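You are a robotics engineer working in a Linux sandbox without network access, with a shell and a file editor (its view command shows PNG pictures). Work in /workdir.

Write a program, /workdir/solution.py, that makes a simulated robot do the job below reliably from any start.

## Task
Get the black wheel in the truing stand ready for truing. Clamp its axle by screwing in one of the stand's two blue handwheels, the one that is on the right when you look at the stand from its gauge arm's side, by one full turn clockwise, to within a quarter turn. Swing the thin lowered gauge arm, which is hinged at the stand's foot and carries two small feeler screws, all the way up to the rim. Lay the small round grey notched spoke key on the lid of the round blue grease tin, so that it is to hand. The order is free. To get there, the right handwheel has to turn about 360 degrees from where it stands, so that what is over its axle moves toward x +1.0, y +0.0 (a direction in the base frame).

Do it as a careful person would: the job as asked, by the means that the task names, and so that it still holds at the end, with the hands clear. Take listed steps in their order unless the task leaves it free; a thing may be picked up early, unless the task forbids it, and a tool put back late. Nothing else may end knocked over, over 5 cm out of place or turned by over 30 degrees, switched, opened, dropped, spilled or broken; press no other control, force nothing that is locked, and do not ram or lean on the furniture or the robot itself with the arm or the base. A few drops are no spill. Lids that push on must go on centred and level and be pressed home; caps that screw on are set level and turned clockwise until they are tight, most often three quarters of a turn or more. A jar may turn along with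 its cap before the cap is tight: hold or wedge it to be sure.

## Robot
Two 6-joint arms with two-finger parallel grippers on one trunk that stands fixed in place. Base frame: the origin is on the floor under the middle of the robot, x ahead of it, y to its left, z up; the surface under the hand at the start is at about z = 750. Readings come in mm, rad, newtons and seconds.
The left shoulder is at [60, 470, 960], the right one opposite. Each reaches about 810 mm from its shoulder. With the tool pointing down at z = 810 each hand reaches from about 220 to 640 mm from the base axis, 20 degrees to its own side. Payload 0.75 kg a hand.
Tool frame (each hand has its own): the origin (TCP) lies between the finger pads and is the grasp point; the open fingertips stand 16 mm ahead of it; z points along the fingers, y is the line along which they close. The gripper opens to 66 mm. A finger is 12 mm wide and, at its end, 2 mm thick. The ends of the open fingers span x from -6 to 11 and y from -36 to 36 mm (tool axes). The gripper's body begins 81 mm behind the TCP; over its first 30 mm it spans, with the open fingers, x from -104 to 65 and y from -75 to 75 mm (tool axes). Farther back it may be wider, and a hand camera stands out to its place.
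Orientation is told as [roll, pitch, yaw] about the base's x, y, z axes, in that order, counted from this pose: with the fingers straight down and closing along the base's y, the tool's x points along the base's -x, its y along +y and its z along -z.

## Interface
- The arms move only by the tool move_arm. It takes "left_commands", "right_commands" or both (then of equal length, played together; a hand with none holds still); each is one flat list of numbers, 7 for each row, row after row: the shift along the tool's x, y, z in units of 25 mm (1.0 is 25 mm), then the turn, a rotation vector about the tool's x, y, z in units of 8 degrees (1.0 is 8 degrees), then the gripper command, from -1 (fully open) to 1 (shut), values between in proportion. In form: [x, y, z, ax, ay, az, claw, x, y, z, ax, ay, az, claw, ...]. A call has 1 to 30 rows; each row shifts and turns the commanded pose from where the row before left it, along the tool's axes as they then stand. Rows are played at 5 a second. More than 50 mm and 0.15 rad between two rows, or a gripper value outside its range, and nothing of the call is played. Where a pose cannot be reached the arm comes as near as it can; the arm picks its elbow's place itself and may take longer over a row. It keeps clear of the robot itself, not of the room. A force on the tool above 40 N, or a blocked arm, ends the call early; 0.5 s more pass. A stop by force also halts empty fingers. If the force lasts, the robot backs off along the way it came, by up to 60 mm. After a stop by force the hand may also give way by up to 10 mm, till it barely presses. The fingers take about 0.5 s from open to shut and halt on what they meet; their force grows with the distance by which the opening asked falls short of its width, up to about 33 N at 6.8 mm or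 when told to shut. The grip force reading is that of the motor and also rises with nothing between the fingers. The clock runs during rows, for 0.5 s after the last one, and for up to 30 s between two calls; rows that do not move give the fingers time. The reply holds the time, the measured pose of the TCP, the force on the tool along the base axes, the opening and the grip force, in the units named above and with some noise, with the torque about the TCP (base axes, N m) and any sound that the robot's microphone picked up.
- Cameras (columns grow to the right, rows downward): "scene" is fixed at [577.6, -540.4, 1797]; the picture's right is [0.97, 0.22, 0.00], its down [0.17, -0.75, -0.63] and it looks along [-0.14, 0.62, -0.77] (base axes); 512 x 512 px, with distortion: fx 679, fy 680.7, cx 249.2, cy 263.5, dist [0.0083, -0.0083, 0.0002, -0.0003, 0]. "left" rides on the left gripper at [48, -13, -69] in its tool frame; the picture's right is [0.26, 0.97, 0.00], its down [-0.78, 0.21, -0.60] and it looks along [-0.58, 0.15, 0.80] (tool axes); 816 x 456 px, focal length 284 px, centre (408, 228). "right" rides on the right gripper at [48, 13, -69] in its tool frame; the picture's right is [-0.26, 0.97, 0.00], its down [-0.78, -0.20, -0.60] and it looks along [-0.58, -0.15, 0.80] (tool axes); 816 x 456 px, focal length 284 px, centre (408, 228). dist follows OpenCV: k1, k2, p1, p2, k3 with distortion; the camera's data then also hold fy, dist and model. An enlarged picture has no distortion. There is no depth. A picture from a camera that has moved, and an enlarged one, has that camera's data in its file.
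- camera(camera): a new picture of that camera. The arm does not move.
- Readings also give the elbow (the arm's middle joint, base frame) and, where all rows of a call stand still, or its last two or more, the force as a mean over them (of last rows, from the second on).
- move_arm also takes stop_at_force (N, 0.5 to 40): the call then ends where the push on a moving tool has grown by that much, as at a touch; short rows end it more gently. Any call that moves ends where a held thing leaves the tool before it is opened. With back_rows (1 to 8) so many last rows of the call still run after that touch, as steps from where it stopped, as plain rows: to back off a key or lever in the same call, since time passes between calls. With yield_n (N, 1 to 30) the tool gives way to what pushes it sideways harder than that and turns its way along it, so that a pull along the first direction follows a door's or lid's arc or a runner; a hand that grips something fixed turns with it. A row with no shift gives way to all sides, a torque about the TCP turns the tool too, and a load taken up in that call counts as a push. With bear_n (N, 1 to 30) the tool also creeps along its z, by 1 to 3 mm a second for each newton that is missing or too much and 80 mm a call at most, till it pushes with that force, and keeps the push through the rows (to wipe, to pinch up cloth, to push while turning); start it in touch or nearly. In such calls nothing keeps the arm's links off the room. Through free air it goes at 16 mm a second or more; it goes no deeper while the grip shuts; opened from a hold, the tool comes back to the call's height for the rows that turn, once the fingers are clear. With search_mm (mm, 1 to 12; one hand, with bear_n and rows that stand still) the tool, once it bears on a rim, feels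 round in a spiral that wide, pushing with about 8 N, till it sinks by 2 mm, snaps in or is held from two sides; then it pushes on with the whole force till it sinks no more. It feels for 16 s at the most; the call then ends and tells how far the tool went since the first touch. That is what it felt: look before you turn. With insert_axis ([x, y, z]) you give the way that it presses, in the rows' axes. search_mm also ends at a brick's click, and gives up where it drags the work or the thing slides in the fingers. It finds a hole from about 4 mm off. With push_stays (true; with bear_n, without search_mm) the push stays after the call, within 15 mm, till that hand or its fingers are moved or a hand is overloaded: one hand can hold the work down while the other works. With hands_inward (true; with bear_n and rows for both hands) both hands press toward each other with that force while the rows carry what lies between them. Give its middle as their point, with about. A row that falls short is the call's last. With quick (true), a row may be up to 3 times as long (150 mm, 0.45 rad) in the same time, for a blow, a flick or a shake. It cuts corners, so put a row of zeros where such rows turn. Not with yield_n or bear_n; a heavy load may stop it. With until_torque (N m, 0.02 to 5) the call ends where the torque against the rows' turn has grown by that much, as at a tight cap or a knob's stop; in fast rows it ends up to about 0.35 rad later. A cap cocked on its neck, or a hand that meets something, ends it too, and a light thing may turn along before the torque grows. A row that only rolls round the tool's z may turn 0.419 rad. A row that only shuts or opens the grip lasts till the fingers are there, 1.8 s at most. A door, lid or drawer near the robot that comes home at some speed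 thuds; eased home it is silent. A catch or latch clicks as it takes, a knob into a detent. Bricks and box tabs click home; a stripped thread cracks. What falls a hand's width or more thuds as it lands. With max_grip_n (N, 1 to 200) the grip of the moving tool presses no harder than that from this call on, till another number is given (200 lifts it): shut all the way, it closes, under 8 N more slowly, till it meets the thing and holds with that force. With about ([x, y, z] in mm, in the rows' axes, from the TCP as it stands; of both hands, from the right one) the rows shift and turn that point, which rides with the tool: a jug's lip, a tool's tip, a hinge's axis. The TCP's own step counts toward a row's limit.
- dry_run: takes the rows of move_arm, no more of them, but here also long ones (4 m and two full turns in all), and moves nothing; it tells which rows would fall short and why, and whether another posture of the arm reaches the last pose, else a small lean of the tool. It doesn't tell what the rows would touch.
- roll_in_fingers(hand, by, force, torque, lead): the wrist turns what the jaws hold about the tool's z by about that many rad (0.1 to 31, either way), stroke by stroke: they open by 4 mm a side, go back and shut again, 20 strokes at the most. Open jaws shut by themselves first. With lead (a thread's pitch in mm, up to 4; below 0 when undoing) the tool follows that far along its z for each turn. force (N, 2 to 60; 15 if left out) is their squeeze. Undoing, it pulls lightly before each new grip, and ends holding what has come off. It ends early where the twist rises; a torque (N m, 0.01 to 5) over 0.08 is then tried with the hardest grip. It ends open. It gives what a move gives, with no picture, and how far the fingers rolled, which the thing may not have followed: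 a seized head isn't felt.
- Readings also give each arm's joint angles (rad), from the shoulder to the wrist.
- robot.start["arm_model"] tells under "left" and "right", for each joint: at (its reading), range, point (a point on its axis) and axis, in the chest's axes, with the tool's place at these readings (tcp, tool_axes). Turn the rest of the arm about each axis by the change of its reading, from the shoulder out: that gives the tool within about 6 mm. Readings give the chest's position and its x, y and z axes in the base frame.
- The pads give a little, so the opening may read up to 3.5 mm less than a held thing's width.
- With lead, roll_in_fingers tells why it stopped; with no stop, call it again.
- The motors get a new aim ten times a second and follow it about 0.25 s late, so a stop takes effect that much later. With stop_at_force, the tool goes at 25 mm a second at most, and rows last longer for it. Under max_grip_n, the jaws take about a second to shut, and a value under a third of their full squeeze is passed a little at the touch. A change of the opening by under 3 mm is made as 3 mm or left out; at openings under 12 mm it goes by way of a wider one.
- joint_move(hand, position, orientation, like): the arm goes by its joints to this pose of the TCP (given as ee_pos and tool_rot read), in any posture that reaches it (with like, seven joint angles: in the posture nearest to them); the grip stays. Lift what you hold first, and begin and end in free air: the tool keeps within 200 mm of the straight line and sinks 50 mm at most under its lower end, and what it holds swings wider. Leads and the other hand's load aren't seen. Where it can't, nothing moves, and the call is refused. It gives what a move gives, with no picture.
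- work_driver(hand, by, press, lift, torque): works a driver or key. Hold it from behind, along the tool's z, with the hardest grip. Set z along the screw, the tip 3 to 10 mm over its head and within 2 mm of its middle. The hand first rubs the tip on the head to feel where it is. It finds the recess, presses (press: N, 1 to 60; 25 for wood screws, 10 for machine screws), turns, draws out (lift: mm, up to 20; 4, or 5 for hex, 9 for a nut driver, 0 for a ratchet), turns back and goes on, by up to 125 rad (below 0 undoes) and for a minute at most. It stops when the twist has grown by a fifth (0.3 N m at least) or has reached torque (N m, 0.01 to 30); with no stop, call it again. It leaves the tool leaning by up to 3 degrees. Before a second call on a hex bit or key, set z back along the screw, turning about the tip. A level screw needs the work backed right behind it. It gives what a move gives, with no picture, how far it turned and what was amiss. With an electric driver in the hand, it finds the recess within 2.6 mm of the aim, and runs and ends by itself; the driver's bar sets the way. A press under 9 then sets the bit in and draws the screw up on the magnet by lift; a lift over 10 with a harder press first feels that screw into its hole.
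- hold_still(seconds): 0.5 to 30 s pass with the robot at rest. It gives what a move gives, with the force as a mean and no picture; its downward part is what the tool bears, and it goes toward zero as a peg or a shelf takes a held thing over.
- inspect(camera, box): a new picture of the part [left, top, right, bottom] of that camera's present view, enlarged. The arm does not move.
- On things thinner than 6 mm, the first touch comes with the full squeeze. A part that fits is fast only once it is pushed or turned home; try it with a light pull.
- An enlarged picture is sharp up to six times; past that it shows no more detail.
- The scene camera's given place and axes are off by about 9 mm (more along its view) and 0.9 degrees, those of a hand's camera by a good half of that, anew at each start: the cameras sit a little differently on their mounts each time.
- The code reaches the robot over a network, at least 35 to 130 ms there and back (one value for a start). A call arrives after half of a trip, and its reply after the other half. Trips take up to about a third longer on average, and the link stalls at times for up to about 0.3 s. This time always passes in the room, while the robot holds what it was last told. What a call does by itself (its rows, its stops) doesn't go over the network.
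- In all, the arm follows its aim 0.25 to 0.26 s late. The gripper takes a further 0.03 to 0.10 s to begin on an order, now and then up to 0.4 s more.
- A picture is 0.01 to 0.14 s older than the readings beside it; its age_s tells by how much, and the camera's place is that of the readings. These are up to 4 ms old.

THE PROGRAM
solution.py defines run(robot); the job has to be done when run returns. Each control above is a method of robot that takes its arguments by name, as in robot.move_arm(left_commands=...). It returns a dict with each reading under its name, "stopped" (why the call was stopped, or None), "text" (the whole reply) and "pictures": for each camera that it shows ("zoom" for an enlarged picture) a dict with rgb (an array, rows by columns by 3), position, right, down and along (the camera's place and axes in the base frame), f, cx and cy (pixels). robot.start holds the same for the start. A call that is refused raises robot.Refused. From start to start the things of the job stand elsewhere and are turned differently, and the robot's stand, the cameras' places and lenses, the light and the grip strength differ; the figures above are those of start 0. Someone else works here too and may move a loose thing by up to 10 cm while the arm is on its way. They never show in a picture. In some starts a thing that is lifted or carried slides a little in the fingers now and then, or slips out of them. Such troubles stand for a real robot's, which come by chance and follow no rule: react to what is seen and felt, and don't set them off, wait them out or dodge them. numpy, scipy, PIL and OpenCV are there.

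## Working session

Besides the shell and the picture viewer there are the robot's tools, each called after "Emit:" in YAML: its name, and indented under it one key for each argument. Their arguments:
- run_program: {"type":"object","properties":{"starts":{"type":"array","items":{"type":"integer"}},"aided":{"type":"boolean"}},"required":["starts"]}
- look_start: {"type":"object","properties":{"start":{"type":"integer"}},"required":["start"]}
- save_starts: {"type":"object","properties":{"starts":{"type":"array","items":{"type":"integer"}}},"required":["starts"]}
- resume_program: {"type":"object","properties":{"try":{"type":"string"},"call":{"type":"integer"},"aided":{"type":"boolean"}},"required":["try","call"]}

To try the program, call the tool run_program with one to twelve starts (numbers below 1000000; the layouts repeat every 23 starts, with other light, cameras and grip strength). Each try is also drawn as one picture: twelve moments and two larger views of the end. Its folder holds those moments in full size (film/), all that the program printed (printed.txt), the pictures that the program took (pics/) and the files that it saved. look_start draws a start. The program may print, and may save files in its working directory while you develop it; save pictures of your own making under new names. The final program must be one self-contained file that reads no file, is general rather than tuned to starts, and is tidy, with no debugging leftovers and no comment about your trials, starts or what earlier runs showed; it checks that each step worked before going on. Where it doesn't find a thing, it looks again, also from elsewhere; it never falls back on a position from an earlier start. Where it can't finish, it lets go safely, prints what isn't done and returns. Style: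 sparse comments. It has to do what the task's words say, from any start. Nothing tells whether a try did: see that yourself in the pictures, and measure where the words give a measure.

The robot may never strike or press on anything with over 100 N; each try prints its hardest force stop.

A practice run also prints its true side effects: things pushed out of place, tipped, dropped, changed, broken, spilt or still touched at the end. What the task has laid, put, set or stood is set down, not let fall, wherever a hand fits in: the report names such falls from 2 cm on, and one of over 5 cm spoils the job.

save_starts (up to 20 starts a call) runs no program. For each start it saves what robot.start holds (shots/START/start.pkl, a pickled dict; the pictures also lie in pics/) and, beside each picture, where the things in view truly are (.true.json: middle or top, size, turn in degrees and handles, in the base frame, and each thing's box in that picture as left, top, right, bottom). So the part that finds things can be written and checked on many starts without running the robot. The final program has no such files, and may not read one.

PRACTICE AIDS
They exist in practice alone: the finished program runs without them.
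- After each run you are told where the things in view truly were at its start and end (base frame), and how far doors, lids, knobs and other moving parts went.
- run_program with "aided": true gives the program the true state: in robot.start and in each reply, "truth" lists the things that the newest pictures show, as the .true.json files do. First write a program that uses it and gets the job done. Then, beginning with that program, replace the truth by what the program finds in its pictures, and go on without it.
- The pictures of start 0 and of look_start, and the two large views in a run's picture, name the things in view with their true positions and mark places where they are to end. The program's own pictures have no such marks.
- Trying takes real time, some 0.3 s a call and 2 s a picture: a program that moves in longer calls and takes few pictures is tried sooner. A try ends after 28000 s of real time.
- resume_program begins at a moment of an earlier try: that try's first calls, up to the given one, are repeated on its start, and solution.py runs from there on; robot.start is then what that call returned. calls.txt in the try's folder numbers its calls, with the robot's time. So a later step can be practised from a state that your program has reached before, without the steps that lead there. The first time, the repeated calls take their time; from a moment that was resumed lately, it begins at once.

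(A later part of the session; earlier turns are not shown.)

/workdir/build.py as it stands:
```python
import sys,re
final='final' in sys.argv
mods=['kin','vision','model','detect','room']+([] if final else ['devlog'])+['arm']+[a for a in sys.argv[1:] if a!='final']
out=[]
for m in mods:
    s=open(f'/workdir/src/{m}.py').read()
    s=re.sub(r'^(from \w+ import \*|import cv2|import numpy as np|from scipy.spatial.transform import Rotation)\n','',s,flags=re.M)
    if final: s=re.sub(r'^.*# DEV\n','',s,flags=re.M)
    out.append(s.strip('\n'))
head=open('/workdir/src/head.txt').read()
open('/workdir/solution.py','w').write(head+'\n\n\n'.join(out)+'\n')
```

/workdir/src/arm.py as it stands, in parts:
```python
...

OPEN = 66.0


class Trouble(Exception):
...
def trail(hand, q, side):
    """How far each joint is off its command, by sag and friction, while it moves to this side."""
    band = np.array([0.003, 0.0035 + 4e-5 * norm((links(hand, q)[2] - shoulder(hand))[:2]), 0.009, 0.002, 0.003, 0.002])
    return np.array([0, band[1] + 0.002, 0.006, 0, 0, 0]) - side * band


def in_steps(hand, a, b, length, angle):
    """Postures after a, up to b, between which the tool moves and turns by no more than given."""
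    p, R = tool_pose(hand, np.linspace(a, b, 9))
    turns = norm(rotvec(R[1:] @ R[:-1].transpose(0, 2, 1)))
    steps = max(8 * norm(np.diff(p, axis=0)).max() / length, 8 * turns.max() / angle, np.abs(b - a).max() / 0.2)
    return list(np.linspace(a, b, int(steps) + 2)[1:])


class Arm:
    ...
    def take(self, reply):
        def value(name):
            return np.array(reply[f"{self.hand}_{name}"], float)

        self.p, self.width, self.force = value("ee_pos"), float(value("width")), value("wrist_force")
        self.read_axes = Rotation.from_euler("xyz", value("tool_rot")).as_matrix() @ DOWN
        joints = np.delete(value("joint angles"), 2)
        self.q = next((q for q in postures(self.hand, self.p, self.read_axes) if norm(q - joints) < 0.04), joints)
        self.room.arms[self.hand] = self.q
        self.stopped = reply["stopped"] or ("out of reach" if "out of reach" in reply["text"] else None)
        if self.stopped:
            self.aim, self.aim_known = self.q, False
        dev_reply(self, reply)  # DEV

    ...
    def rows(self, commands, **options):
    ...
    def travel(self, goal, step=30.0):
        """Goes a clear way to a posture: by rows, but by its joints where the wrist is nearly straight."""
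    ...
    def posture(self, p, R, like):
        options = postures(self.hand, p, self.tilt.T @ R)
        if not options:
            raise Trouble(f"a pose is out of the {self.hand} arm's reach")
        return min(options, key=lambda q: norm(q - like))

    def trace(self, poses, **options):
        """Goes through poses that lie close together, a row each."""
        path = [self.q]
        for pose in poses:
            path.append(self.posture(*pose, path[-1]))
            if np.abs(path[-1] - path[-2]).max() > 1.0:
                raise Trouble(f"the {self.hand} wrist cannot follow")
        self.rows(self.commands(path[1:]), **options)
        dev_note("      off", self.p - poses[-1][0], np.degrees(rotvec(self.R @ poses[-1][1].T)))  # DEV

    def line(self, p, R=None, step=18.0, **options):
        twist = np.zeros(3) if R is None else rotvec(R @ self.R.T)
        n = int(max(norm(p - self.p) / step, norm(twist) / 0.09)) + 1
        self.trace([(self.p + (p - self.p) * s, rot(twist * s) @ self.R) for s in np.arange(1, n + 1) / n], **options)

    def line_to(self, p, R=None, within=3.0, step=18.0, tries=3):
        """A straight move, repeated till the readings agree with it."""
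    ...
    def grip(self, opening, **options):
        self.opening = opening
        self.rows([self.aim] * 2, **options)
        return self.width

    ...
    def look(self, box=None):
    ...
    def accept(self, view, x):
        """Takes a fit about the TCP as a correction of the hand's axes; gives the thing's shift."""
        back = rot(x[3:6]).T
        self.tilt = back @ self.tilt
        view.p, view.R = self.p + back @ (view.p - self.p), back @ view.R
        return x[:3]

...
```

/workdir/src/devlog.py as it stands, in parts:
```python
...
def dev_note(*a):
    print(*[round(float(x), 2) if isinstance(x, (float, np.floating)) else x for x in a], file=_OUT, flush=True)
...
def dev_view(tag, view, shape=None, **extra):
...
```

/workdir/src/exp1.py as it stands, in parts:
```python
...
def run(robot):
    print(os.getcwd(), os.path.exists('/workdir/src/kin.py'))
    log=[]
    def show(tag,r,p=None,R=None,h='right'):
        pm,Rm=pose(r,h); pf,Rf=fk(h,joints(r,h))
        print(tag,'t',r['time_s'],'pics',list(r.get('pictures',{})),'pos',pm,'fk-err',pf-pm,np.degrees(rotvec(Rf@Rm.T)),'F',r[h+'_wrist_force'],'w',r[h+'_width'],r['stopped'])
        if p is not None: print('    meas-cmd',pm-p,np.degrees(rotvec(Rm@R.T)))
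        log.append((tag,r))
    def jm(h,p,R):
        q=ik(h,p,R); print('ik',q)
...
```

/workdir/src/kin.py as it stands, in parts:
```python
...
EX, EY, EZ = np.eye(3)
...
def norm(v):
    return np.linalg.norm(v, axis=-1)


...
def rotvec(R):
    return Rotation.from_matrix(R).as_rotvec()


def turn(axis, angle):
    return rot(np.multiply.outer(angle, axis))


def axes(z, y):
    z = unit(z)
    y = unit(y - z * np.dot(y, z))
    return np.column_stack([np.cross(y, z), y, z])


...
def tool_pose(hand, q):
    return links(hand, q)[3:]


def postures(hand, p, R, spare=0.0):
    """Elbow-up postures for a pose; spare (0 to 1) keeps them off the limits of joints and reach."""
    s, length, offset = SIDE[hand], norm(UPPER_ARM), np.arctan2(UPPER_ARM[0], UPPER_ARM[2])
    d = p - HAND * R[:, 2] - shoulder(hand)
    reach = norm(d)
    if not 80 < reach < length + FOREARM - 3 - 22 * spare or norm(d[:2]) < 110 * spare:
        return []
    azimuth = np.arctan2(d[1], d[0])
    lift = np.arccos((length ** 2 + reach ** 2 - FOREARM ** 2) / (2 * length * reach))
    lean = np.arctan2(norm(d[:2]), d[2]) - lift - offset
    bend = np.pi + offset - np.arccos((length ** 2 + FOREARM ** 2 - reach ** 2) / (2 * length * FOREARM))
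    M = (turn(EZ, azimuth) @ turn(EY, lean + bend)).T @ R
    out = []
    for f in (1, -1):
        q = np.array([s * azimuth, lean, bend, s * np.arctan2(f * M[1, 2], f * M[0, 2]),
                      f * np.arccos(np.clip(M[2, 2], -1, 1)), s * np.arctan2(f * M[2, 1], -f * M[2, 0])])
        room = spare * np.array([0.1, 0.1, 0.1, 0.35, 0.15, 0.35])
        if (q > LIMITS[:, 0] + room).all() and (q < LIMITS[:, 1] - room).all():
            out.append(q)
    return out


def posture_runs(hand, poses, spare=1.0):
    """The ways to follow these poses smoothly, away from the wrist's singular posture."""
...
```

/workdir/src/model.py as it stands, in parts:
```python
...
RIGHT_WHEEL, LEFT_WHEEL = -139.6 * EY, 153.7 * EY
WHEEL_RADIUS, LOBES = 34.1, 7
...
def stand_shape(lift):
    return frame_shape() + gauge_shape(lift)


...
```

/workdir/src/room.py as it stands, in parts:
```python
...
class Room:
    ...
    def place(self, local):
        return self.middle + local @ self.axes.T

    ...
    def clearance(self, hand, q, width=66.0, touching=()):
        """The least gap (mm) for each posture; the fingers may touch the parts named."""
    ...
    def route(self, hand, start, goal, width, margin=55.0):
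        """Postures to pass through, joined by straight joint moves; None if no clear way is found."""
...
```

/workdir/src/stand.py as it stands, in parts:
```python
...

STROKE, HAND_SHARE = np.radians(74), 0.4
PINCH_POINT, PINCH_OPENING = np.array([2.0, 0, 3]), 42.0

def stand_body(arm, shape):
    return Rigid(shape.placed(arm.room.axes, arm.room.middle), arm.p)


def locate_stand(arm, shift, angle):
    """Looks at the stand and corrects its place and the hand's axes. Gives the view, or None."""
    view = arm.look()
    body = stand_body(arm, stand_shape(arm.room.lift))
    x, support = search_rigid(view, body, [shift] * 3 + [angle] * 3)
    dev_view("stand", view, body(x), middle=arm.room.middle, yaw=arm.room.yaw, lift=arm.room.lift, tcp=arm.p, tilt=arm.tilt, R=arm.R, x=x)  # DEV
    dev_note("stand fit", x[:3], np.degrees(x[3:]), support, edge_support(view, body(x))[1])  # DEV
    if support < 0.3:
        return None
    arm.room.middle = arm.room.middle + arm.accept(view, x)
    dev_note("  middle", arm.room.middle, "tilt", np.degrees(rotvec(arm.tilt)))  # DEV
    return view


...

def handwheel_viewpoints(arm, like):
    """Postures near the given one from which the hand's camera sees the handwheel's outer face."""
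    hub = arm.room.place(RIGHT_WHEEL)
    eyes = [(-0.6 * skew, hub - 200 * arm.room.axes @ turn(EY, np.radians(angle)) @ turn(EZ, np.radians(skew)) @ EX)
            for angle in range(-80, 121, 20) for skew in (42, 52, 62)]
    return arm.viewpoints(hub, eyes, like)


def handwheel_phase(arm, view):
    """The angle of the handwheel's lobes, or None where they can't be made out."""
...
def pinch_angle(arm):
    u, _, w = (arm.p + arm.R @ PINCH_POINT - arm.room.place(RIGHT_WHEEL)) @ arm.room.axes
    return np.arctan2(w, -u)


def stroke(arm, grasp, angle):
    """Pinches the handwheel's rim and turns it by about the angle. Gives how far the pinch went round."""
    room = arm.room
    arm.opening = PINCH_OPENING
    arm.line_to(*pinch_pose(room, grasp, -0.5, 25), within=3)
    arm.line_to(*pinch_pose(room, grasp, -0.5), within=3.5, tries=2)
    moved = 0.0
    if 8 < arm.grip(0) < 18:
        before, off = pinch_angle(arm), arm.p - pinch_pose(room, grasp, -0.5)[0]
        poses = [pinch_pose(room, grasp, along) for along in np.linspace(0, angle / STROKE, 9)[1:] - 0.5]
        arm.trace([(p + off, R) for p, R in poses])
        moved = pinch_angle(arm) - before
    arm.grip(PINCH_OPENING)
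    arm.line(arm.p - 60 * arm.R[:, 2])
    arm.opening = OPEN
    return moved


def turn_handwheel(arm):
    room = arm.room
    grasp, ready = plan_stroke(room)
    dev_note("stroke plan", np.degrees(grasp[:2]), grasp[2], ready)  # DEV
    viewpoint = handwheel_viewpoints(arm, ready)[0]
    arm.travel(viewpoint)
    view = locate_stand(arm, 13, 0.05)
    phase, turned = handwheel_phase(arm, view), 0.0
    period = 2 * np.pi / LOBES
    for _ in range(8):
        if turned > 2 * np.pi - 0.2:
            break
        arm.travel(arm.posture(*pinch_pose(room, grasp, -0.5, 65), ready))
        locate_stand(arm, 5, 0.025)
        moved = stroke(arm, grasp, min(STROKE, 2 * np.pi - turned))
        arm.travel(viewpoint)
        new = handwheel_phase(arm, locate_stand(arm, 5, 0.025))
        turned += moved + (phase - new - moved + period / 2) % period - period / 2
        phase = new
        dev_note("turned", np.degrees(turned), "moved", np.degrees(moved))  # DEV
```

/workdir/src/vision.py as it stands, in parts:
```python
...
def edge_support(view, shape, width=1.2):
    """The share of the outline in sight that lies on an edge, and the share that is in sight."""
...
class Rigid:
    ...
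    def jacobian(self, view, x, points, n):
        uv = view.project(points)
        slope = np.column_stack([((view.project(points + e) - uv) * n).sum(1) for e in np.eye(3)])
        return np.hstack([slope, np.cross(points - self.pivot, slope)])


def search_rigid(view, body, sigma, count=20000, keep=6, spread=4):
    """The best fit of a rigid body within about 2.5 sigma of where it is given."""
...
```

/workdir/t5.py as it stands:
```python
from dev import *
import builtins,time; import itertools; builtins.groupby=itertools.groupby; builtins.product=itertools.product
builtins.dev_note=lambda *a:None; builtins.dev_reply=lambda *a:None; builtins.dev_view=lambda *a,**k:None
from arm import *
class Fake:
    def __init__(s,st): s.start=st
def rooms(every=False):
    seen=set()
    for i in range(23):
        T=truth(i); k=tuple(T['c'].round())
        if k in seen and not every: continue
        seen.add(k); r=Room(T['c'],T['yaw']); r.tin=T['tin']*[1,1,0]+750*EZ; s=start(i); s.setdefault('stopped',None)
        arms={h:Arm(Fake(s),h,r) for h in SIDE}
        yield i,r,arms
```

```bash
cd /workdir && python3 - <<'E'
s=open('/workdir/src/kin.py').read()
s=s.replace('''def postures(hand''','''def jacobian(hand, q):
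    """The TCP's shift (mm) and turn for each radian of each joint."""
    p, R = tool_pose(hand, q + 1e-4 * np.eye(7, 6, -1))
    return np.hstack([p[1:] - p[0], rotvec(R[1:] @ R[0].T)]).T / 1e-4


def postures(hand''',1)
open('/workdir/src/kin.py','w').write(s)
s=open('/workdir/src/arm.py').read()
s=s.replace('''        joints = np.delete(value("joint angles"), 2)
        self.q = next((q for q in postures(self.hand, self.p, self.read_axes) if norm(q - joints) < 0.04), joints)
''','''        self.q = best_agreement(self.hand, np.delete(value("joint angles"), 2), self.p, self.read_axes)
''')
s=s.replace('''def in_steps(''','''def best_agreement(hand, q, p, R):
    """The posture that agrees best with the noisy readings of both joints and tool."""
    p0, R0 = tool_pose(hand, q)
    weight = np.repeat([0.008, 1.0], 3)
    J = weight[:, None] * jacobian(hand, q)
    return q + np.linalg.solve(J.T @ J + np.eye(6), J.T @ (weight * np.r_[p - p0, rotvec(R @ R0.T)]))


def in_steps(''',1)
s=s.replace("OPEN = 66.0\n","OPEN = 66.0\nSTIFFNESS = 1000 * np.array([200, 250, 220, 80, 80, 40])\n")
old=s[s.index("    def trace(self"):s.index("    def line(self")]
new='''    def trace(self, poses, pushes=None, **options):
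        """Goes through poses that lie close together, a row each, pushing with the given forces."""
        path = [self.q]
        for pose in poses:
            path.append(self.posture(*pose, path[-1]))
            if np.abs(path[-1] - path[-2]).max() > 1.0:
                raise Trouble(f"the {self.hand} wrist cannot follow")
        commands = self.commands(path[1:])
        if pushes is not None:
            commands = [q + push @ jacobian(self.hand, q)[:3] / STIFFNESS for q, push in zip(commands, pushes)]
        self.rows(commands, **options)
        dev_note("      off", self.p - poses[-1][0], np.degrees(rotvec(self.R @ poses[-1][1].T)))  # DEV

    def relax(self):
        self.rows([self.q - trail(self.hand, self.q, 0)])

'''
s=s.replace(old,new)
open('/workdir/src/arm.py','w').write(s)

s=open('/workdir/src/stand.py').read()
s=s.replace('''STROKE, HAND_SHARE = np.radians(74), 0.4
PINCH_POINT, PINCH_OPENING = np.array([2.0, 0, 3]), 42.0''','''PINCH_POINT, PINCH_OPENING = np.array([2.0, 0, 2]), 42.0''')
old=s[s.index("def locate_stand"):s.index("def handwheel_viewpoints")]
new='''def locate_stand(arm, sure=True):
    """Looks at the stand and corrects its place and the hand's axes. Gives the view, or None."""
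    view = arm.look()
    body = stand_body(arm, stand_shape(arm.room.lift))
    fits = []
    for shift, angle in ((5, 0.025), (13, 0.05))[not sure:]:
        fits.append(search_rigid(view, body, [shift] * 3 + [angle] * 3))
        if fits[-1][1] > 0.62:
            break
    x, support = max(fits, key=lambda fit: fit[1])
    dev_view("stand", view, body(x), middle=arm.room.middle, yaw=arm.room.yaw, lift=arm.room.lift, tcp=arm.p, tilt=arm.tilt, R=arm.R, x=x)  # DEV
    dev_note("stand fit", x[:3], np.degrees(x[3:]), support, edge_support(view, body(x))[1], len(fits))  # DEV
    if support < 0.4:
        return None
    arm.room.middle = arm.room.middle + arm.accept(view, x)
    dev_note("  middle", arm.room.middle, "tilt", np.degrees(rotvec(arm.tilt)))  # DEV
    return view


def pinch_pose(room, grasp, turned=0.0, back=0.0):
    """The fingers astride the handwheel's rim; angles run from the gauge arm's side up over the top."""
    first, skew, flip = grasp
    spin = turn(EY, first + turned)
    R = room.axes @ spin @ turn(EZ, skew) @ axes(EX, flip * EY)
    return room.place(RIGHT_WHEEL - WHEEL_RADIUS * spin[:, 0]) - R @ (PINCH_POINT + back * EZ), R


def plan_stroke(room):
    """The grasp for the longest clear stroke, that stroke's angle, and the posture in front of the grasp."""
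    for angle in np.radians([62, 53, 46, 38, 30]):
        stations = [(0, 65), (0, 30)] + [(s * angle, 0) for s in np.linspace(0, 1, 6)] + [(angle, 25), (angle, 50)]
        plans = []
        for grasp in product(np.radians(np.arange(-45, 91, 5)), np.radians([0, 6]), (1, -1)):
            for run in posture_runs("right", [pinch_pose(room, grasp, *station) for station in stations]):
                gap = room.clearance("right", run, PINCH_OPENING, touching=("handwheel", "posts")).min()
                ease = 15 * min(np.abs(run[:, 4]).min(), 0.7) + 25 * min(run[:, 2].min(), 1.0)
                if gap > 30:
                    plans.append((min(gap, 42) + ease - 100 * grasp[1] - 2 * norm(run[0, 3:]), grasp, angle, run[0]))
        if plans:
            return max(plans, key=lambda plan: plan[0])[1:]
    raise Trouble("the handwheel is out of reach")


'''
s=s.replace(old,new)
s=s[:s.index("def stroke(")]+'''def stroke(arm, grasp, angle):
    """Pinches the handwheel's rim and turns it by about the angle. Gives how far the pinch went round."""
    room = arm.room
    arm.opening = PINCH_OPENING
    arm.line_to(*pinch_pose(room, grasp, 0, 25), within=3)
    arm.line_to(*pinch_pose(room, grasp), within=3, tries=2)
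    moved = 0.0
    if 8 < arm.grip(0) < 18:
        before, off = pinch_angle(arm), arm.p - pinch_pose(room, grasp)[0]
        turns = np.linspace(0, angle, int(angle / 0.1) + 2)[1:]
        poses = [pinch_pose(room, grasp, turned) for turned in turns]
        pushes = [4 * room.axes @ turn(EY, grasp[0] + turned) @ EZ for turned in turns]
        arm.trace([(p + off, R) for p, R in poses], pushes)
        moved = pinch_angle(arm) - before
        arm.relax()
    arm.grip(PINCH_OPENING)
    arm.line(arm.p - 50 * arm.R[:, 2])
    arm.opening = OPEN
    return moved


def turn_handwheel(arm):
    room = arm.room
    grasp, angle, ready = plan_stroke(room)
    dev_note("stroke plan", np.degrees(grasp[:2]), grasp[2], np.degrees(angle), ready)  # DEV
    viewpoint = handwheel_viewpoints(arm, ready)[0]
    arm.travel(viewpoint)
    view = locate_stand(arm, sure=False)
    phase, turned = handwheel_phase(arm, view), 0.0
    period = 2 * np.pi / LOBES
    for _ in range(3):
        if turned > 2 * np.pi - 0.2:
            break
        arm.travel(arm.posture(*pinch_pose(room, grasp, 0, 65), ready))
        locate_stand(arm)
        moved = stroke(arm, grasp, min(angle, 2 * np.pi - turned))
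        arm.travel(viewpoint)
        new = handwheel_phase(arm, locate_stand(arm))
        turned += moved + (phase - new - moved + period / 2) % period - period / 2
        phase = new
        dev_note("turned", np.degrees(turned), "moved", np.degrees(moved))  # DEV
'''
open('/workdir/src/stand.py','w').write(s)
E
cat > t6.py <<'E'
from t5 import *
from stand import *
for i,r,A in rooms():
    t=time.time()
    g,a,q=plan_stroke(r); vp=handwheel_viewpoints(A['right'],q)
    t1=time.time()
    qe=A['right'].posture(*pinch_pose(r,g,a,50),q)
    rt=r.route('right',r.arms['right'],vp[0],66); r2=r.route('right',vp[0],q,66); r3=r.route('right',qe,vp[0],66)
    L=lambda a,rt: rt and sum(len(in_steps('right',x,y,30,.12)) for x,y in zip([a]+rt,rt))
    print(i,np.degrees([*g[:2],a]),g[2],q,vp[0],r.clearance('right',[q,qe,vp[0]]),L(r.arms['right'],rt),L(vp[0],r2),L(qe,r3),round(t1-t,1),round(time.time()-t1,1))
E
python3 t6.py;  python3 build.py stand main
```

```text
0 [-30.   0.  62.] 1 [ 0.8   0.76  1.51  0.7  -1.44 -0.55] [ 0.38  0.33  1.89 -0.1  -0.81 -1.61] [44.58 34.89 81.12] 23 21 27 0.1 1.0
1 [-30.   0.  62.] 1 [ 0.95  0.78  1.48  0.8  -1.51 -0.64] [ 0.55  0.31  1.95  0.13 -0.85 -1.8 ] [44.58 34.89 72.6 ] 25 22 27 0.2 1.0
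3 [-30.   0.  62.] 1 [ 0.63  0.61  1.83  0.56 -1.51 -0.35] [ 0.13  0.3   1.98 -0.41 -0.91 -1.38] [44.58 34.89 70.09] 23 26 23 0.1 1.1
5 [30.  0. 62.] 1 [ 0.64 -0.7   2.22 -1.04  1.45  1.49] [ 0.35 -1.07  2.47 -0.97  1.15 -0.45] [44.58 34.89 66.64] 18 17 20 0.2 1.0
6 [-30.   0.  62.] 1 [ 0.72  0.68  1.69  0.63 -1.48 -0.45] [ 0.22  0.28  2.01 -0.3  -0.9  -1.47] [44.58 34.89 69.55] 23 25 22 0.1 1.0
7 [-35.   6.  62.] -1 [ 0.81  0.9   1.33 -2.57  1.43 -0.56] [ 0.61  0.39  1.76 -2.67  0.71  1.25] [37.83 34.62 72.09] 33 21 20 0.1 1.0
9 [-25.   0.  62.] 1 [ 0.82  0.52  1.9   0.75 -1.49 -0.47] [ 0.29  0.2   2.13 -0.2  -0.93 -1.56] [44.58 34.89 72.9 ] 23 20 23 0.2 1.1
10 [-35.   0.  62.] 1 [ 0.64  0.85  1.41  0.54 -1.44 -0.44] [ 0.21  0.43  1.77 -0.32 -0.93 -1.86] [44.26 34.89 82.69] 26 29 24 0.1 1.1
15 [25.  0. 62.] 1 [ 0.41 -0.66  2.28 -1.12  1.19  1.49] [-0.03 -1.    2.71 -1.36  0.61  0.05] [44.58 34.89 68.38] 26 15 24 0.2 1.6
18 [20.  0. 62.] -1 [ 0.79 -0.5   2.27 -1.23  1.49 -1.34] [ 0.2  -1.02  2.71 -1.34  0.66  0.03] [44.58 34.89 68.93] 13 17 20 0.2 1.1
```

Emit:
run_program:
  starts: [0,5]
  aided: true

```text
start 0: the program ran to its end; ended at 86 s after 42 calls; force stops 0; side effects: none; picture: runs/016_start0/film.png
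truly, at the start (base frame, mm): right handwheel middle [656.0, -133.0, 1092.0], turned to -360.0 degrees (shut 2160.0, open -3240.0); gauge arm middle [512.0, 26.0, 856.0], turned to 30.2 degrees (shut 0.0, open 32.0); round spoke key middle [401.0, 35.0, 753.0], turned -174.0 degrees; blue grease tin middle [382.0, 310.0, 786.0], turned 16.0 degrees
truly, at the end (base frame, mm): right handwheel middle [659.0, -132.0, 1092.0], turned to -169.2 degrees (shut 2160.0, open -3240.0); gauge arm middle [513.0, 25.0, 854.0], turned to 31.0 degrees (shut 0.0, open 32.0); round spoke key middle [401.0, 35.0, 753.0], turned -174.0 degrees; blue grease tin middle [382.0, 310.0, 786.0], turned 16.0 degrees; right axle cup middle [659.0, -72.0, 1095.0], slid to -0.9 (shut 12.0, open -18.0); black bicycle wheel axle middle [658.0, 7.0, 1098.0], turned to 0.6 degrees (shut 0.0, open 360.0); wheel hub middle [658.0, 7.0, 1098.0], turned to 0.4 degrees (shut 0.0, open 4.0); hub flanges middle [658.0, 7.0, 1098.0], turned to -0.3 degrees (shut 0.0, open 4.0); black bicycle wheel middle [658.0, 7.0, 1098.0], turned 89.0 degrees; spoke nipple middle [464.0, 4.0, 1103.0], turned to -75.0 degrees (shut 720.0, open -900.0); spoke nipple middle [468.0, 9.0, 1060.0], turned to -220.0 degrees (shut 720.0, open -900.0); spoke nipple middle [504.0, 12.0, 981.0], turned to -15.0 degrees (shut 720.0, open -900.0); spoke nipple middle [470.0, 5.0, 1146.0], turned to -20.0 degrees (shut 720.0, open -900.0); spoke nipple middle [486.0, 1.0, 1186.0], turned to -270.0 degrees (shut 720.0, open -900.0); spoke nipple middle [509.0, 2.0, 1222.0], turned to -60.0 degrees (shut 720.0, open -900.0); spoke nipple middle [541.0, -2.0, 1252.0], turned to -360.0 degrees (shut 720.0, open -900.0)
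truly, parts that move: right handwheel turns from 2160 (shut) to -3240 (open) degrees: -360 at the start, -360 to -169.2 on the way, -169.2 at the end; gauge arm turns from 0 (shut) to 32 (open) degrees: 30.2 at the start, 30.2 to 31 on the way, 31 at the end; right axle cup slides from 12 (shut) to -18 (open) mm: -2 at the start, -2 to -0.9 on the way, -0.9 at the end; spare bronze wheel axle turns from 0 (shut) to 360 (open) degrees: 0.1 at the start, 0.1 to 0.1 on the way, 0.1 at the end; wheel hub turns from 0 (shut) to 4 (open) degrees: -0.2 at the start, -0.2 to -0.2 on the way, -0.2 at the end; hub flanges turns from 0 (shut) to 4 (open) degrees: -0.2 at the start, -0.2 to -0.2 on the way, -0.2 at the end; black bicycle wheel axle turns from 0 (shut) to 360 (open) degrees: 0.8 at the start, 0.6 to 0.8 on the way, 0.6 at the end; wheel hub turns from 0 (shut) to 4 (open) degrees: 0.4 at the start, 0.4 to 0.4 on the way, 0.4 at the end

start 5: the program ran to its end; ended at 71 s after 36 calls; force stops 0; side effects: none; picture: runs/016_start5/film.png
truly, at the start (base frame, mm): right handwheel middle [370.0, -558.0, 1092.0], turned to -360.0 degrees (shut 2160.0, open -3240.0); gauge arm middle [380.0, -343.0, 856.0], turned to 30.2 degrees (shut 0.0, open 32.0); round spoke key middle [374.0, -242.0, 753.0], turned 166.0 degrees; blue grease tin middle [511.0, -11.0, 786.0], turned -87.0 degrees; spare bronze wheel middle [56.0, -867.0, 825.0], turned -123.0 degrees; hub flanges middle [56.0, -867.0, 825.0], turned to -0.2 degrees (shut 0.0, open 4.0); wheel hub middle [56.0, -867.0, 825.0], turned to -0.2 degrees (shut 0.0, open 4.0); spare bronze wheel axle middle [56.0, -867.0, 825.0], turned to 0.1 degrees (shut 0.0, open 360.0);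 black bicycle wheel middle [469.0, -459.0, 1098.0], turned 44.0 degrees; wheel hub middle [469.0, -459.0, 1098.0], turned to 0.4 degrees (shut 0.0, open 4.0); hub flanges middle [469.0, -459.0, 1098.0], turned to -0.3 degrees (shut 0.0, open 4.0); black bicycle wheel axle middle [469.0, -459.0, 1098.0], turned to 0.8 degrees (shut 0.0, open 360.0)
truly, at the end (base frame, mm): right handwheel middle [371.0, -559.0, 1092.0], turned to -134.3 degrees (shut 2160.0, open -3240.0); gauge arm middle [380.0, -345.0, 854.0], turned to 30.9 degrees (shut 0.0, open 32.0); round spoke key middle [374.0, -242.0, 753.0], turned 166.0 degrees; blue grease tin middle [511.0, -11.0, 786.0], turned -87.0 degrees; right axle cup middle [413.0, -516.0, 1095.0], slid to -0.7 (shut 12.0, open -18.0); black bicycle wheel middle [468.0, -461.0, 1098.0], turned 44.0 degrees; wheel hub middle [468.0, -461.0, 1098.0], turned to 0.4 degrees (shut 0.0, open 4.0); hub flanges middle [468.0, -461.0, 1098.0], turned to -0.3 degrees (shut 0.0, open 4.0); black bicycle wheel axle middle [468.0, -461.0, 1098.0], turned to 0.6 degrees (shut 0.0, open 360.0); spoke nipple middle [364.0, -347.0, 981.0], turned to -15.0 degrees (shut 720.0, open -900.0); spoke nipple middle [467.0, -469.0, 1291.0], turned to -230.0 degrees (shut 720.0, open -900.0); spoke nipple middle [495.0, -501.0, 1285.0], turned to -20.0 degrees (shut 720.0, open -900.0); spoke nipple middle [526.0, -527.0, 1270.0], turned to -45.0 degrees (shut 720.0, open -900.0); right feeler screw middle [256.0, -303.0, 907.0], turned to -0.0 degrees (shut 2160.0, open -1440.0); thick cardboard core middle [240.0, -608.0, 787.0], turned -135.0 degrees; wrapped pink chain guard middle [298.0, -743.0, 813.0], turned -170.0 degrees
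truly, parts that move: right handwheel turns from 2160 (shut) to -3240 (open) degrees: -360 at the start, -360.1 to -134.3 on the way, -134.3 at the end; gauge arm turns from 0 (shut) to 32 (open) degrees: 30.2 at the start, 30.2 to 30.9 on the way, 30.9 at the end; hub flanges turns from 0 (shut) to 4 (open) degrees: -0.2 at the start, -0.2 to -0.2 on the way, -0.2 at the end; wheel hub turns from 0 (shut) to 4 (open) degrees: -0.2 at the start, -0.2 to -0.2 on the way, -0.2 at the end; spare bronze wheel axle turns from 0 (shut) to 360 (open) degrees: 0.1 at the start, 0.1 to 0.1 on the way, 0.1 at the end; wheel hub turns from 0 (shut) to 4 (open) degrees: 0.4 at the start, 0.4 to 0.4 on the way, 0.4 at the end; hub flanges turns from 0 (shut) to 4 (open) degrees: -0.3 at the start, -0.3 to -0.3 on the way, -0.3 at the end; black bicycle wheel axle turns from 0 (shut) to 360 (open) degrees: 0.8 at the start, 0.5 to 0.8 on the way, 0.6 at the end
```

```bash
cd /workdir && for s in 0 5; do sed -n 9,200p runs/016_start$s/dev.txt | cut -c1-150 | grep -v "^view\|^route\|middle" | head -52; grep turned runs/016_start$s/dev.txt; done
```

```text
stroke plan [-30.   0.] 1 62.0 [ 0.8  0.8  1.5  0.7 -1.4 -0.6]
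    r 4.5 [ 326.8 -465.9 1148.4] lag [-4. -3.  1.  4.  4.  7.] F [-0. -2.  7.] w 65.9  
    r 7.7 [ 583.7 -340.1 1073.8] lag [ -4.  -1.   5. -13.   9.  18.] F [2. 0. 7.] w 65.9  
    r 9.0 [ 609.3 -285.3 1071.9] lag [ -4.   4.  -4. -21.  12.  16.] F [ 2. -1.  7.] w 65.9  
    r 10.6 [ 596.6 -227.7 1073.2] lag [-3.  3. -2.  5. 11. -3.] F [3. 1. 6.] w 65.9  
  arrived [ 0.4  1.1  0.8  2.6  7.7 -4.8] [ 0.1 -0.2 -2.5]
stand fit [  8.1 -17.1  -0.9] [-1.8  0.2 -1. ] 0.65 0.35 1
phase 14.18 [ 1.1 -0.4  0.7] [40. 47. 69. 75. 73. 59. 45. 34. 32. 27. 29. 33.]
    r 17.0 [ 569.8 -139.3 1040.3] lag [-7.  1. 20. -4.  1.  6.] F [-12. -12.   5.] w 65.9  
  arrived [-3.7 -0.9  5.2 -1.8  3.9  3.5] [ 0.9 -1.6 -1.7]
stand fit [ 2.  -2.3 -2.2] [-0.5  0.5 -0.9] 0.79 0.3 1
    r 19.1 [ 606.4 -141.6 1057.1] lag [ 2.  6. 15.  6. -1.  4.] F [-15. -12.   4.] w 41.9  
      off [ 0.9 -0.7 -2.7] [ 0.   0.3 -0.2]
    r 20.0 [ 626.7 -142.3 1071.2] lag [ 3.  2. 20. 12. -1.  1.] F [-17. -12.   4.] w 41.9  
      off [-0.5 -0.8 -1.1] [ 0.1  0.3 -0.1]
    r 21.2 [ 627.4 -140.3 1071.8] lag [ 3.  7. 11.  3.  1.  1.] F [-4. -3.  3.] w 12.3  
TRUE right handwheel -359.7
TRUE gauge arm 30.3
    r 24.6 [ 629.5 -138.3 1110.5] lag [12.  5. 34. -5. 18.  3.] F [-19. -15. -11.] w 10.6  
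TRUE right handwheel -296.1
TRUE gauge arm 30.4
      off [-0.6  3.8  1.6] [-0.2 -0.9  0.9]
    r 25.6 [ 629.6 -138.3 1110.3] lag [-0. 27.  5.  1. -1. -1.] F [16. 13. 10.] w 10.4  
TRUE right handwheel -296.2
    r 27.6 [ 629.5 -138.3 1110.3] lag [ 1. 28.  5. -4. -2. -2.] F [-10.  -9.  -7.] w 42.2  
TRUE right handwheel -296.4
TRUE gauge arm 30.5
    r 28.9 [ 585.1 -139.2 1134.6] lag [ 0. 47.  1.  2. -0. -2.] F [21. 18.  7.] w 42.2  
      off [-1.6  0.9 -1.5] [-0.2  0.2  0.1]
    r 34.9 [ 596.5 -228.9 1073.1] lag [ 2.  3.  1.  7. -2. -2.] F [0. 1. 3.] w 65.9  
  arrived [-0.9  1.4  3.7  4.9  1.1  0.3] [ 0.  -1.4 -2.6]
stand fit [-3.1  1.8 -0.1] [-2.   0.  -1.1] 0.65 0.35 1
phase 1.31 [ 1.  -0.   0.8] [73. 72. 61. 46. 35. 34. 28. 26. 32. 38. 45. 71.]
turned 64.29 moved 63.92
    r 41.3 [ 566.8 -138.5 1039. ] lag [-4.  1. 22. -8.  0.  5.] F [-10. -12.   5.] w 65.9  
  arrived [-0.6 -1.4  7.2 -5.7 -2.8  3.3] [-0.9 -0.3 -0.8]
stand fit [ 1.8 -1.  -1.8] [ 0.2  0.4 -1.2] 0.75 0.3 1
    r 43.2 [ 604.8 -141.7 1055.6] lag [ 2.  4. 16.  0. -3.  3.] F [-15. -12.   5.] w 41.9  
      off [ 0.6 -1.5 -2.4] [ 0.1  0.4 -0.2]
    r 44.2 [ 627.2 -142.4 1067.6] lag [ 1.  7. 13.  9. -1. -0.] F [-16. -11.   3.] w 41.9  
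      off [ 1.3 -1.7 -2.8] [ 0.   0.5 -0.3]
    r 45.0 [ 627.5 -141.1 1067.6] lag [-3. 56. -4. -0.  3. -1.] F [16. 15. -7.] w 41.9  
      off [ 1.6 -0.4 -2.8] [-0.6  0.1  0.1]
    r 46.2 [ 627.1 -140.1 1067.9] lag [-3. 54. -2. -4.  5.  1.] F [11. 10. -0.] w 12.6  
TRUE right handwheel -295.9
    r 49.7 [ 628.1 -137.7 1107.4] lag [ 14.  13.  11.   4.  -5. -18.] F [-26. -19. -10.] w 10.2  
TRUE right handwheel -230.8
TRUE gauge arm 30.7
      off [-1.7  4.2  2.4] [-0.7 -0.4  0.9]
    r 50.5 [ 628.  -137.8 1107.4] lag [-0. 26.  7.  1. -0. -4.] F [9. 9. 5.] w 10.2  
    r 52.1 [ 628.  -137.8 1107.6] lag [-0. 26.  6.  2. -0. -9.] F [-9. -8. -6.] w 42.2  
    r 53.2 [ 586.6 -140.8 1131.3] lag [-6. 49.  2. 10.  7. -4.] F [20. 18.  7.] w 42.2  
turned 64.29 moved 63.92
turned 129.45 moved 65.83
turned 190.73 moved 65.18
stroke plan [30.  0.] 1 62.0 [ 0.6 -0.7  2.2 -1.   1.4  1.5]
    r 5.2 [ 155.9 -710.8 1230.8] lag [-4. 27. -9.  0. 10. -4.] F [  3. -10.  15.] w 65.9  
    r 8.4 [ 252.1 -566.2 1119.2] lag [-10.   8.  -3.  11.   8.  -9.] F [ 4. -1.  8.] w 65.9  
  arrived [-6.5 -5.3 -0.5  9.4  4.7 -7.3] [-1.9  0.1 -0.1]
stand fit [ 9.8  5.7 -8.7] [ 1.3  2.3 -0.8] 0.59 0.4 1
phase 13.32 [ 2.3 -0.3  0.1] [39. 53. 61. 62. 61. 58. 39. 37. 32. 30. 30. 36.]
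    r 13.7 [ 308.4 -501.7 1135.2] lag [-3. -9.  1.  6. -5. -8.] F [ 3. -3.  5.] w 65.9  
  arrived [  0.4 -10.9   4.1   4.   -2.   -6.2] [-1.9 -0.5  0. ]
stand fit [-6.8 -5.   3.8] [-1.   0.5 -2. ] 0.67 0.24 1
    r 15.7 [ 327.9 -529.5 1117.2] lag [ 2. -4. -3. 14.  6. -2.] F [-1.  2.  6.] w 42.1  
      off [-0.7  0.5 -1.8] [ 0.6  0.2 -0.4]
    r 16.7 [ 344.4 -545.5 1106.8] lag [-2.  0. -7. 18.  3. -5.] F [-1.  3.  6.] w 42.1  
      off [ 0.1 -0.6  0.3] [ 0.1  0.2 -0.1]
    r 17.9 [ 345.3 -545.3 1106.4] lag [ 0.  1. -1.  5. -2.  6.] F [3. 4. 5.] w 12.5  
TRUE right handwheel -360.1
TRUE gauge arm 30.3
    r 20.6 [ 372.1 -564.1 1126.7] lag [ 16. -10.  14.  18.  -9.  -8.] F [-8. 11. -5.] w 10.5  
TRUE right handwheel -287.0
TRUE gauge arm 30.4
      off [3.7 5.5 4.1] [ 0.4 -1.8  1.2]
    r 21.4 [ 372.4 -564.3 1126.6] lag [-2. 22.  2.  2.  4. -1.] F [ 2. -2. -2.] w 10.5  
TRUE right handwheel -286.3
    r 22.6 [ 372.3 -564.3 1126.8] lag [-0. 22.  2. -0.  4. -1.] F [ 2. -1. -4.] w 42.5  
    r 23.8 [ 370.5 -567.6 1177.2] lag [ 4.  3. 12. -3. -1. -0.] F [-11.   4. -15.] w 42.5  
      off [-0.  -0.   0.5] [-0.2 -0.  -0.1]
    r 28.2 [ 251.5 -566.5 1120.7] lag [-17.   7.  -7.  19.   8. -16.] F [ 5. -1.  8.] w 65.9  
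  arrived [-13.9  -6.9  -4.5  17.5   5.1 -18.1] [-2.5 -0.2  1.4]
stand fit [ 5.2  4.  -3. ] [ 0.9  2.4 -0.9] 0.61 0.41 2
phase 41.86 [ 2.3 -0.3 -0.4] [51. 40. 35. 30. 31. 35. 38. 41. 59. 62. 61. 61.]
turned 74.32 moved 60.77
    r 34.4 [ 307.7 -502.9 1136.9] lag [ -5.  -7.  -1.   3.  -7. -11.] F [ 2. -2.  6.] w 65.9  
  arrived [-2.1 -9.   2.1  1.1 -4.4 -9.5] [-1.  -0.8  0.9]
stand fit [-3.8 -5.3  1. ] [-0.7  0.5 -2.2] 0.68 0.24 1
    r 36.4 [ 329.8 -531.1 1116.9] lag [ -3.  -4.  -9.  18.   1. -12.] F [0. 3. 7.] w 42.1  
      off [-0.2  0.2 -0.1] [ 0.9  0.  -0.2]
    r 37.4 [ 344.8 -547.  1103.9] lag [ 2. -2. -5. 12.  5. -2.] F [-0.  3.  6.] w 42.1  
      off [-0.9 -0.8 -0.6] [-0.3  0.3 -0.1]
    r 38.7 [ 346.  -546.5 1103.1] lag [ 3. -0. -1.  7. -1.  5.] F [4. 2. 7.] w 10.1  
TRUE right handwheel -286.4
TRUE gauge arm 30.5
    r 41.7 [ 373.8 -565.3 1122. ] lag [17. -3. 11. 18. -5. -4.] F [-9. 12. -8.] w 10.1  
TRUE right handwheel -204.4
TRUE gauge arm 30.6
      off [4.7 5.5 2.7] [ 0.5 -1.4  1.1]
    r 42.5 [ 374.1 -565.5 1121.8] lag [-1. 21.  4.  2.  2. -0.] F [-1.  1. -6.] w 10.1  
TRUE right handwheel -203.5
    r 44.1 [ 374.  -565.4 1122. ] lag [-1. 21.  3.  2.  3. -0.] F [-3.  2. -3.] w 42.1  
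TRUE gauge arm 30.7
    r 45.3 [ 371.3 -568.5 1172.2] lag [ 5. -2. 19. -5. -3. -1.] F [-13.   6. -13.] w 42.1  
      off [-1.2  0.4  0.3] [-0.2 -0.   0.1]
    r 49.8 [ 253.2 -568.  1120.4] lag [-27.  13.  -6.  20.  -4. -16.] F [ 4. -1.  8.] w 65.9  
  arrived [-24.1  -0.7  -2.9  18.3  -7.1 -17.9] [-0.8 -1.7  1.1]
turned 74.32 moved 60.77
turned 157.12 moved 63.42
turned 225.91 moved 58.99
```

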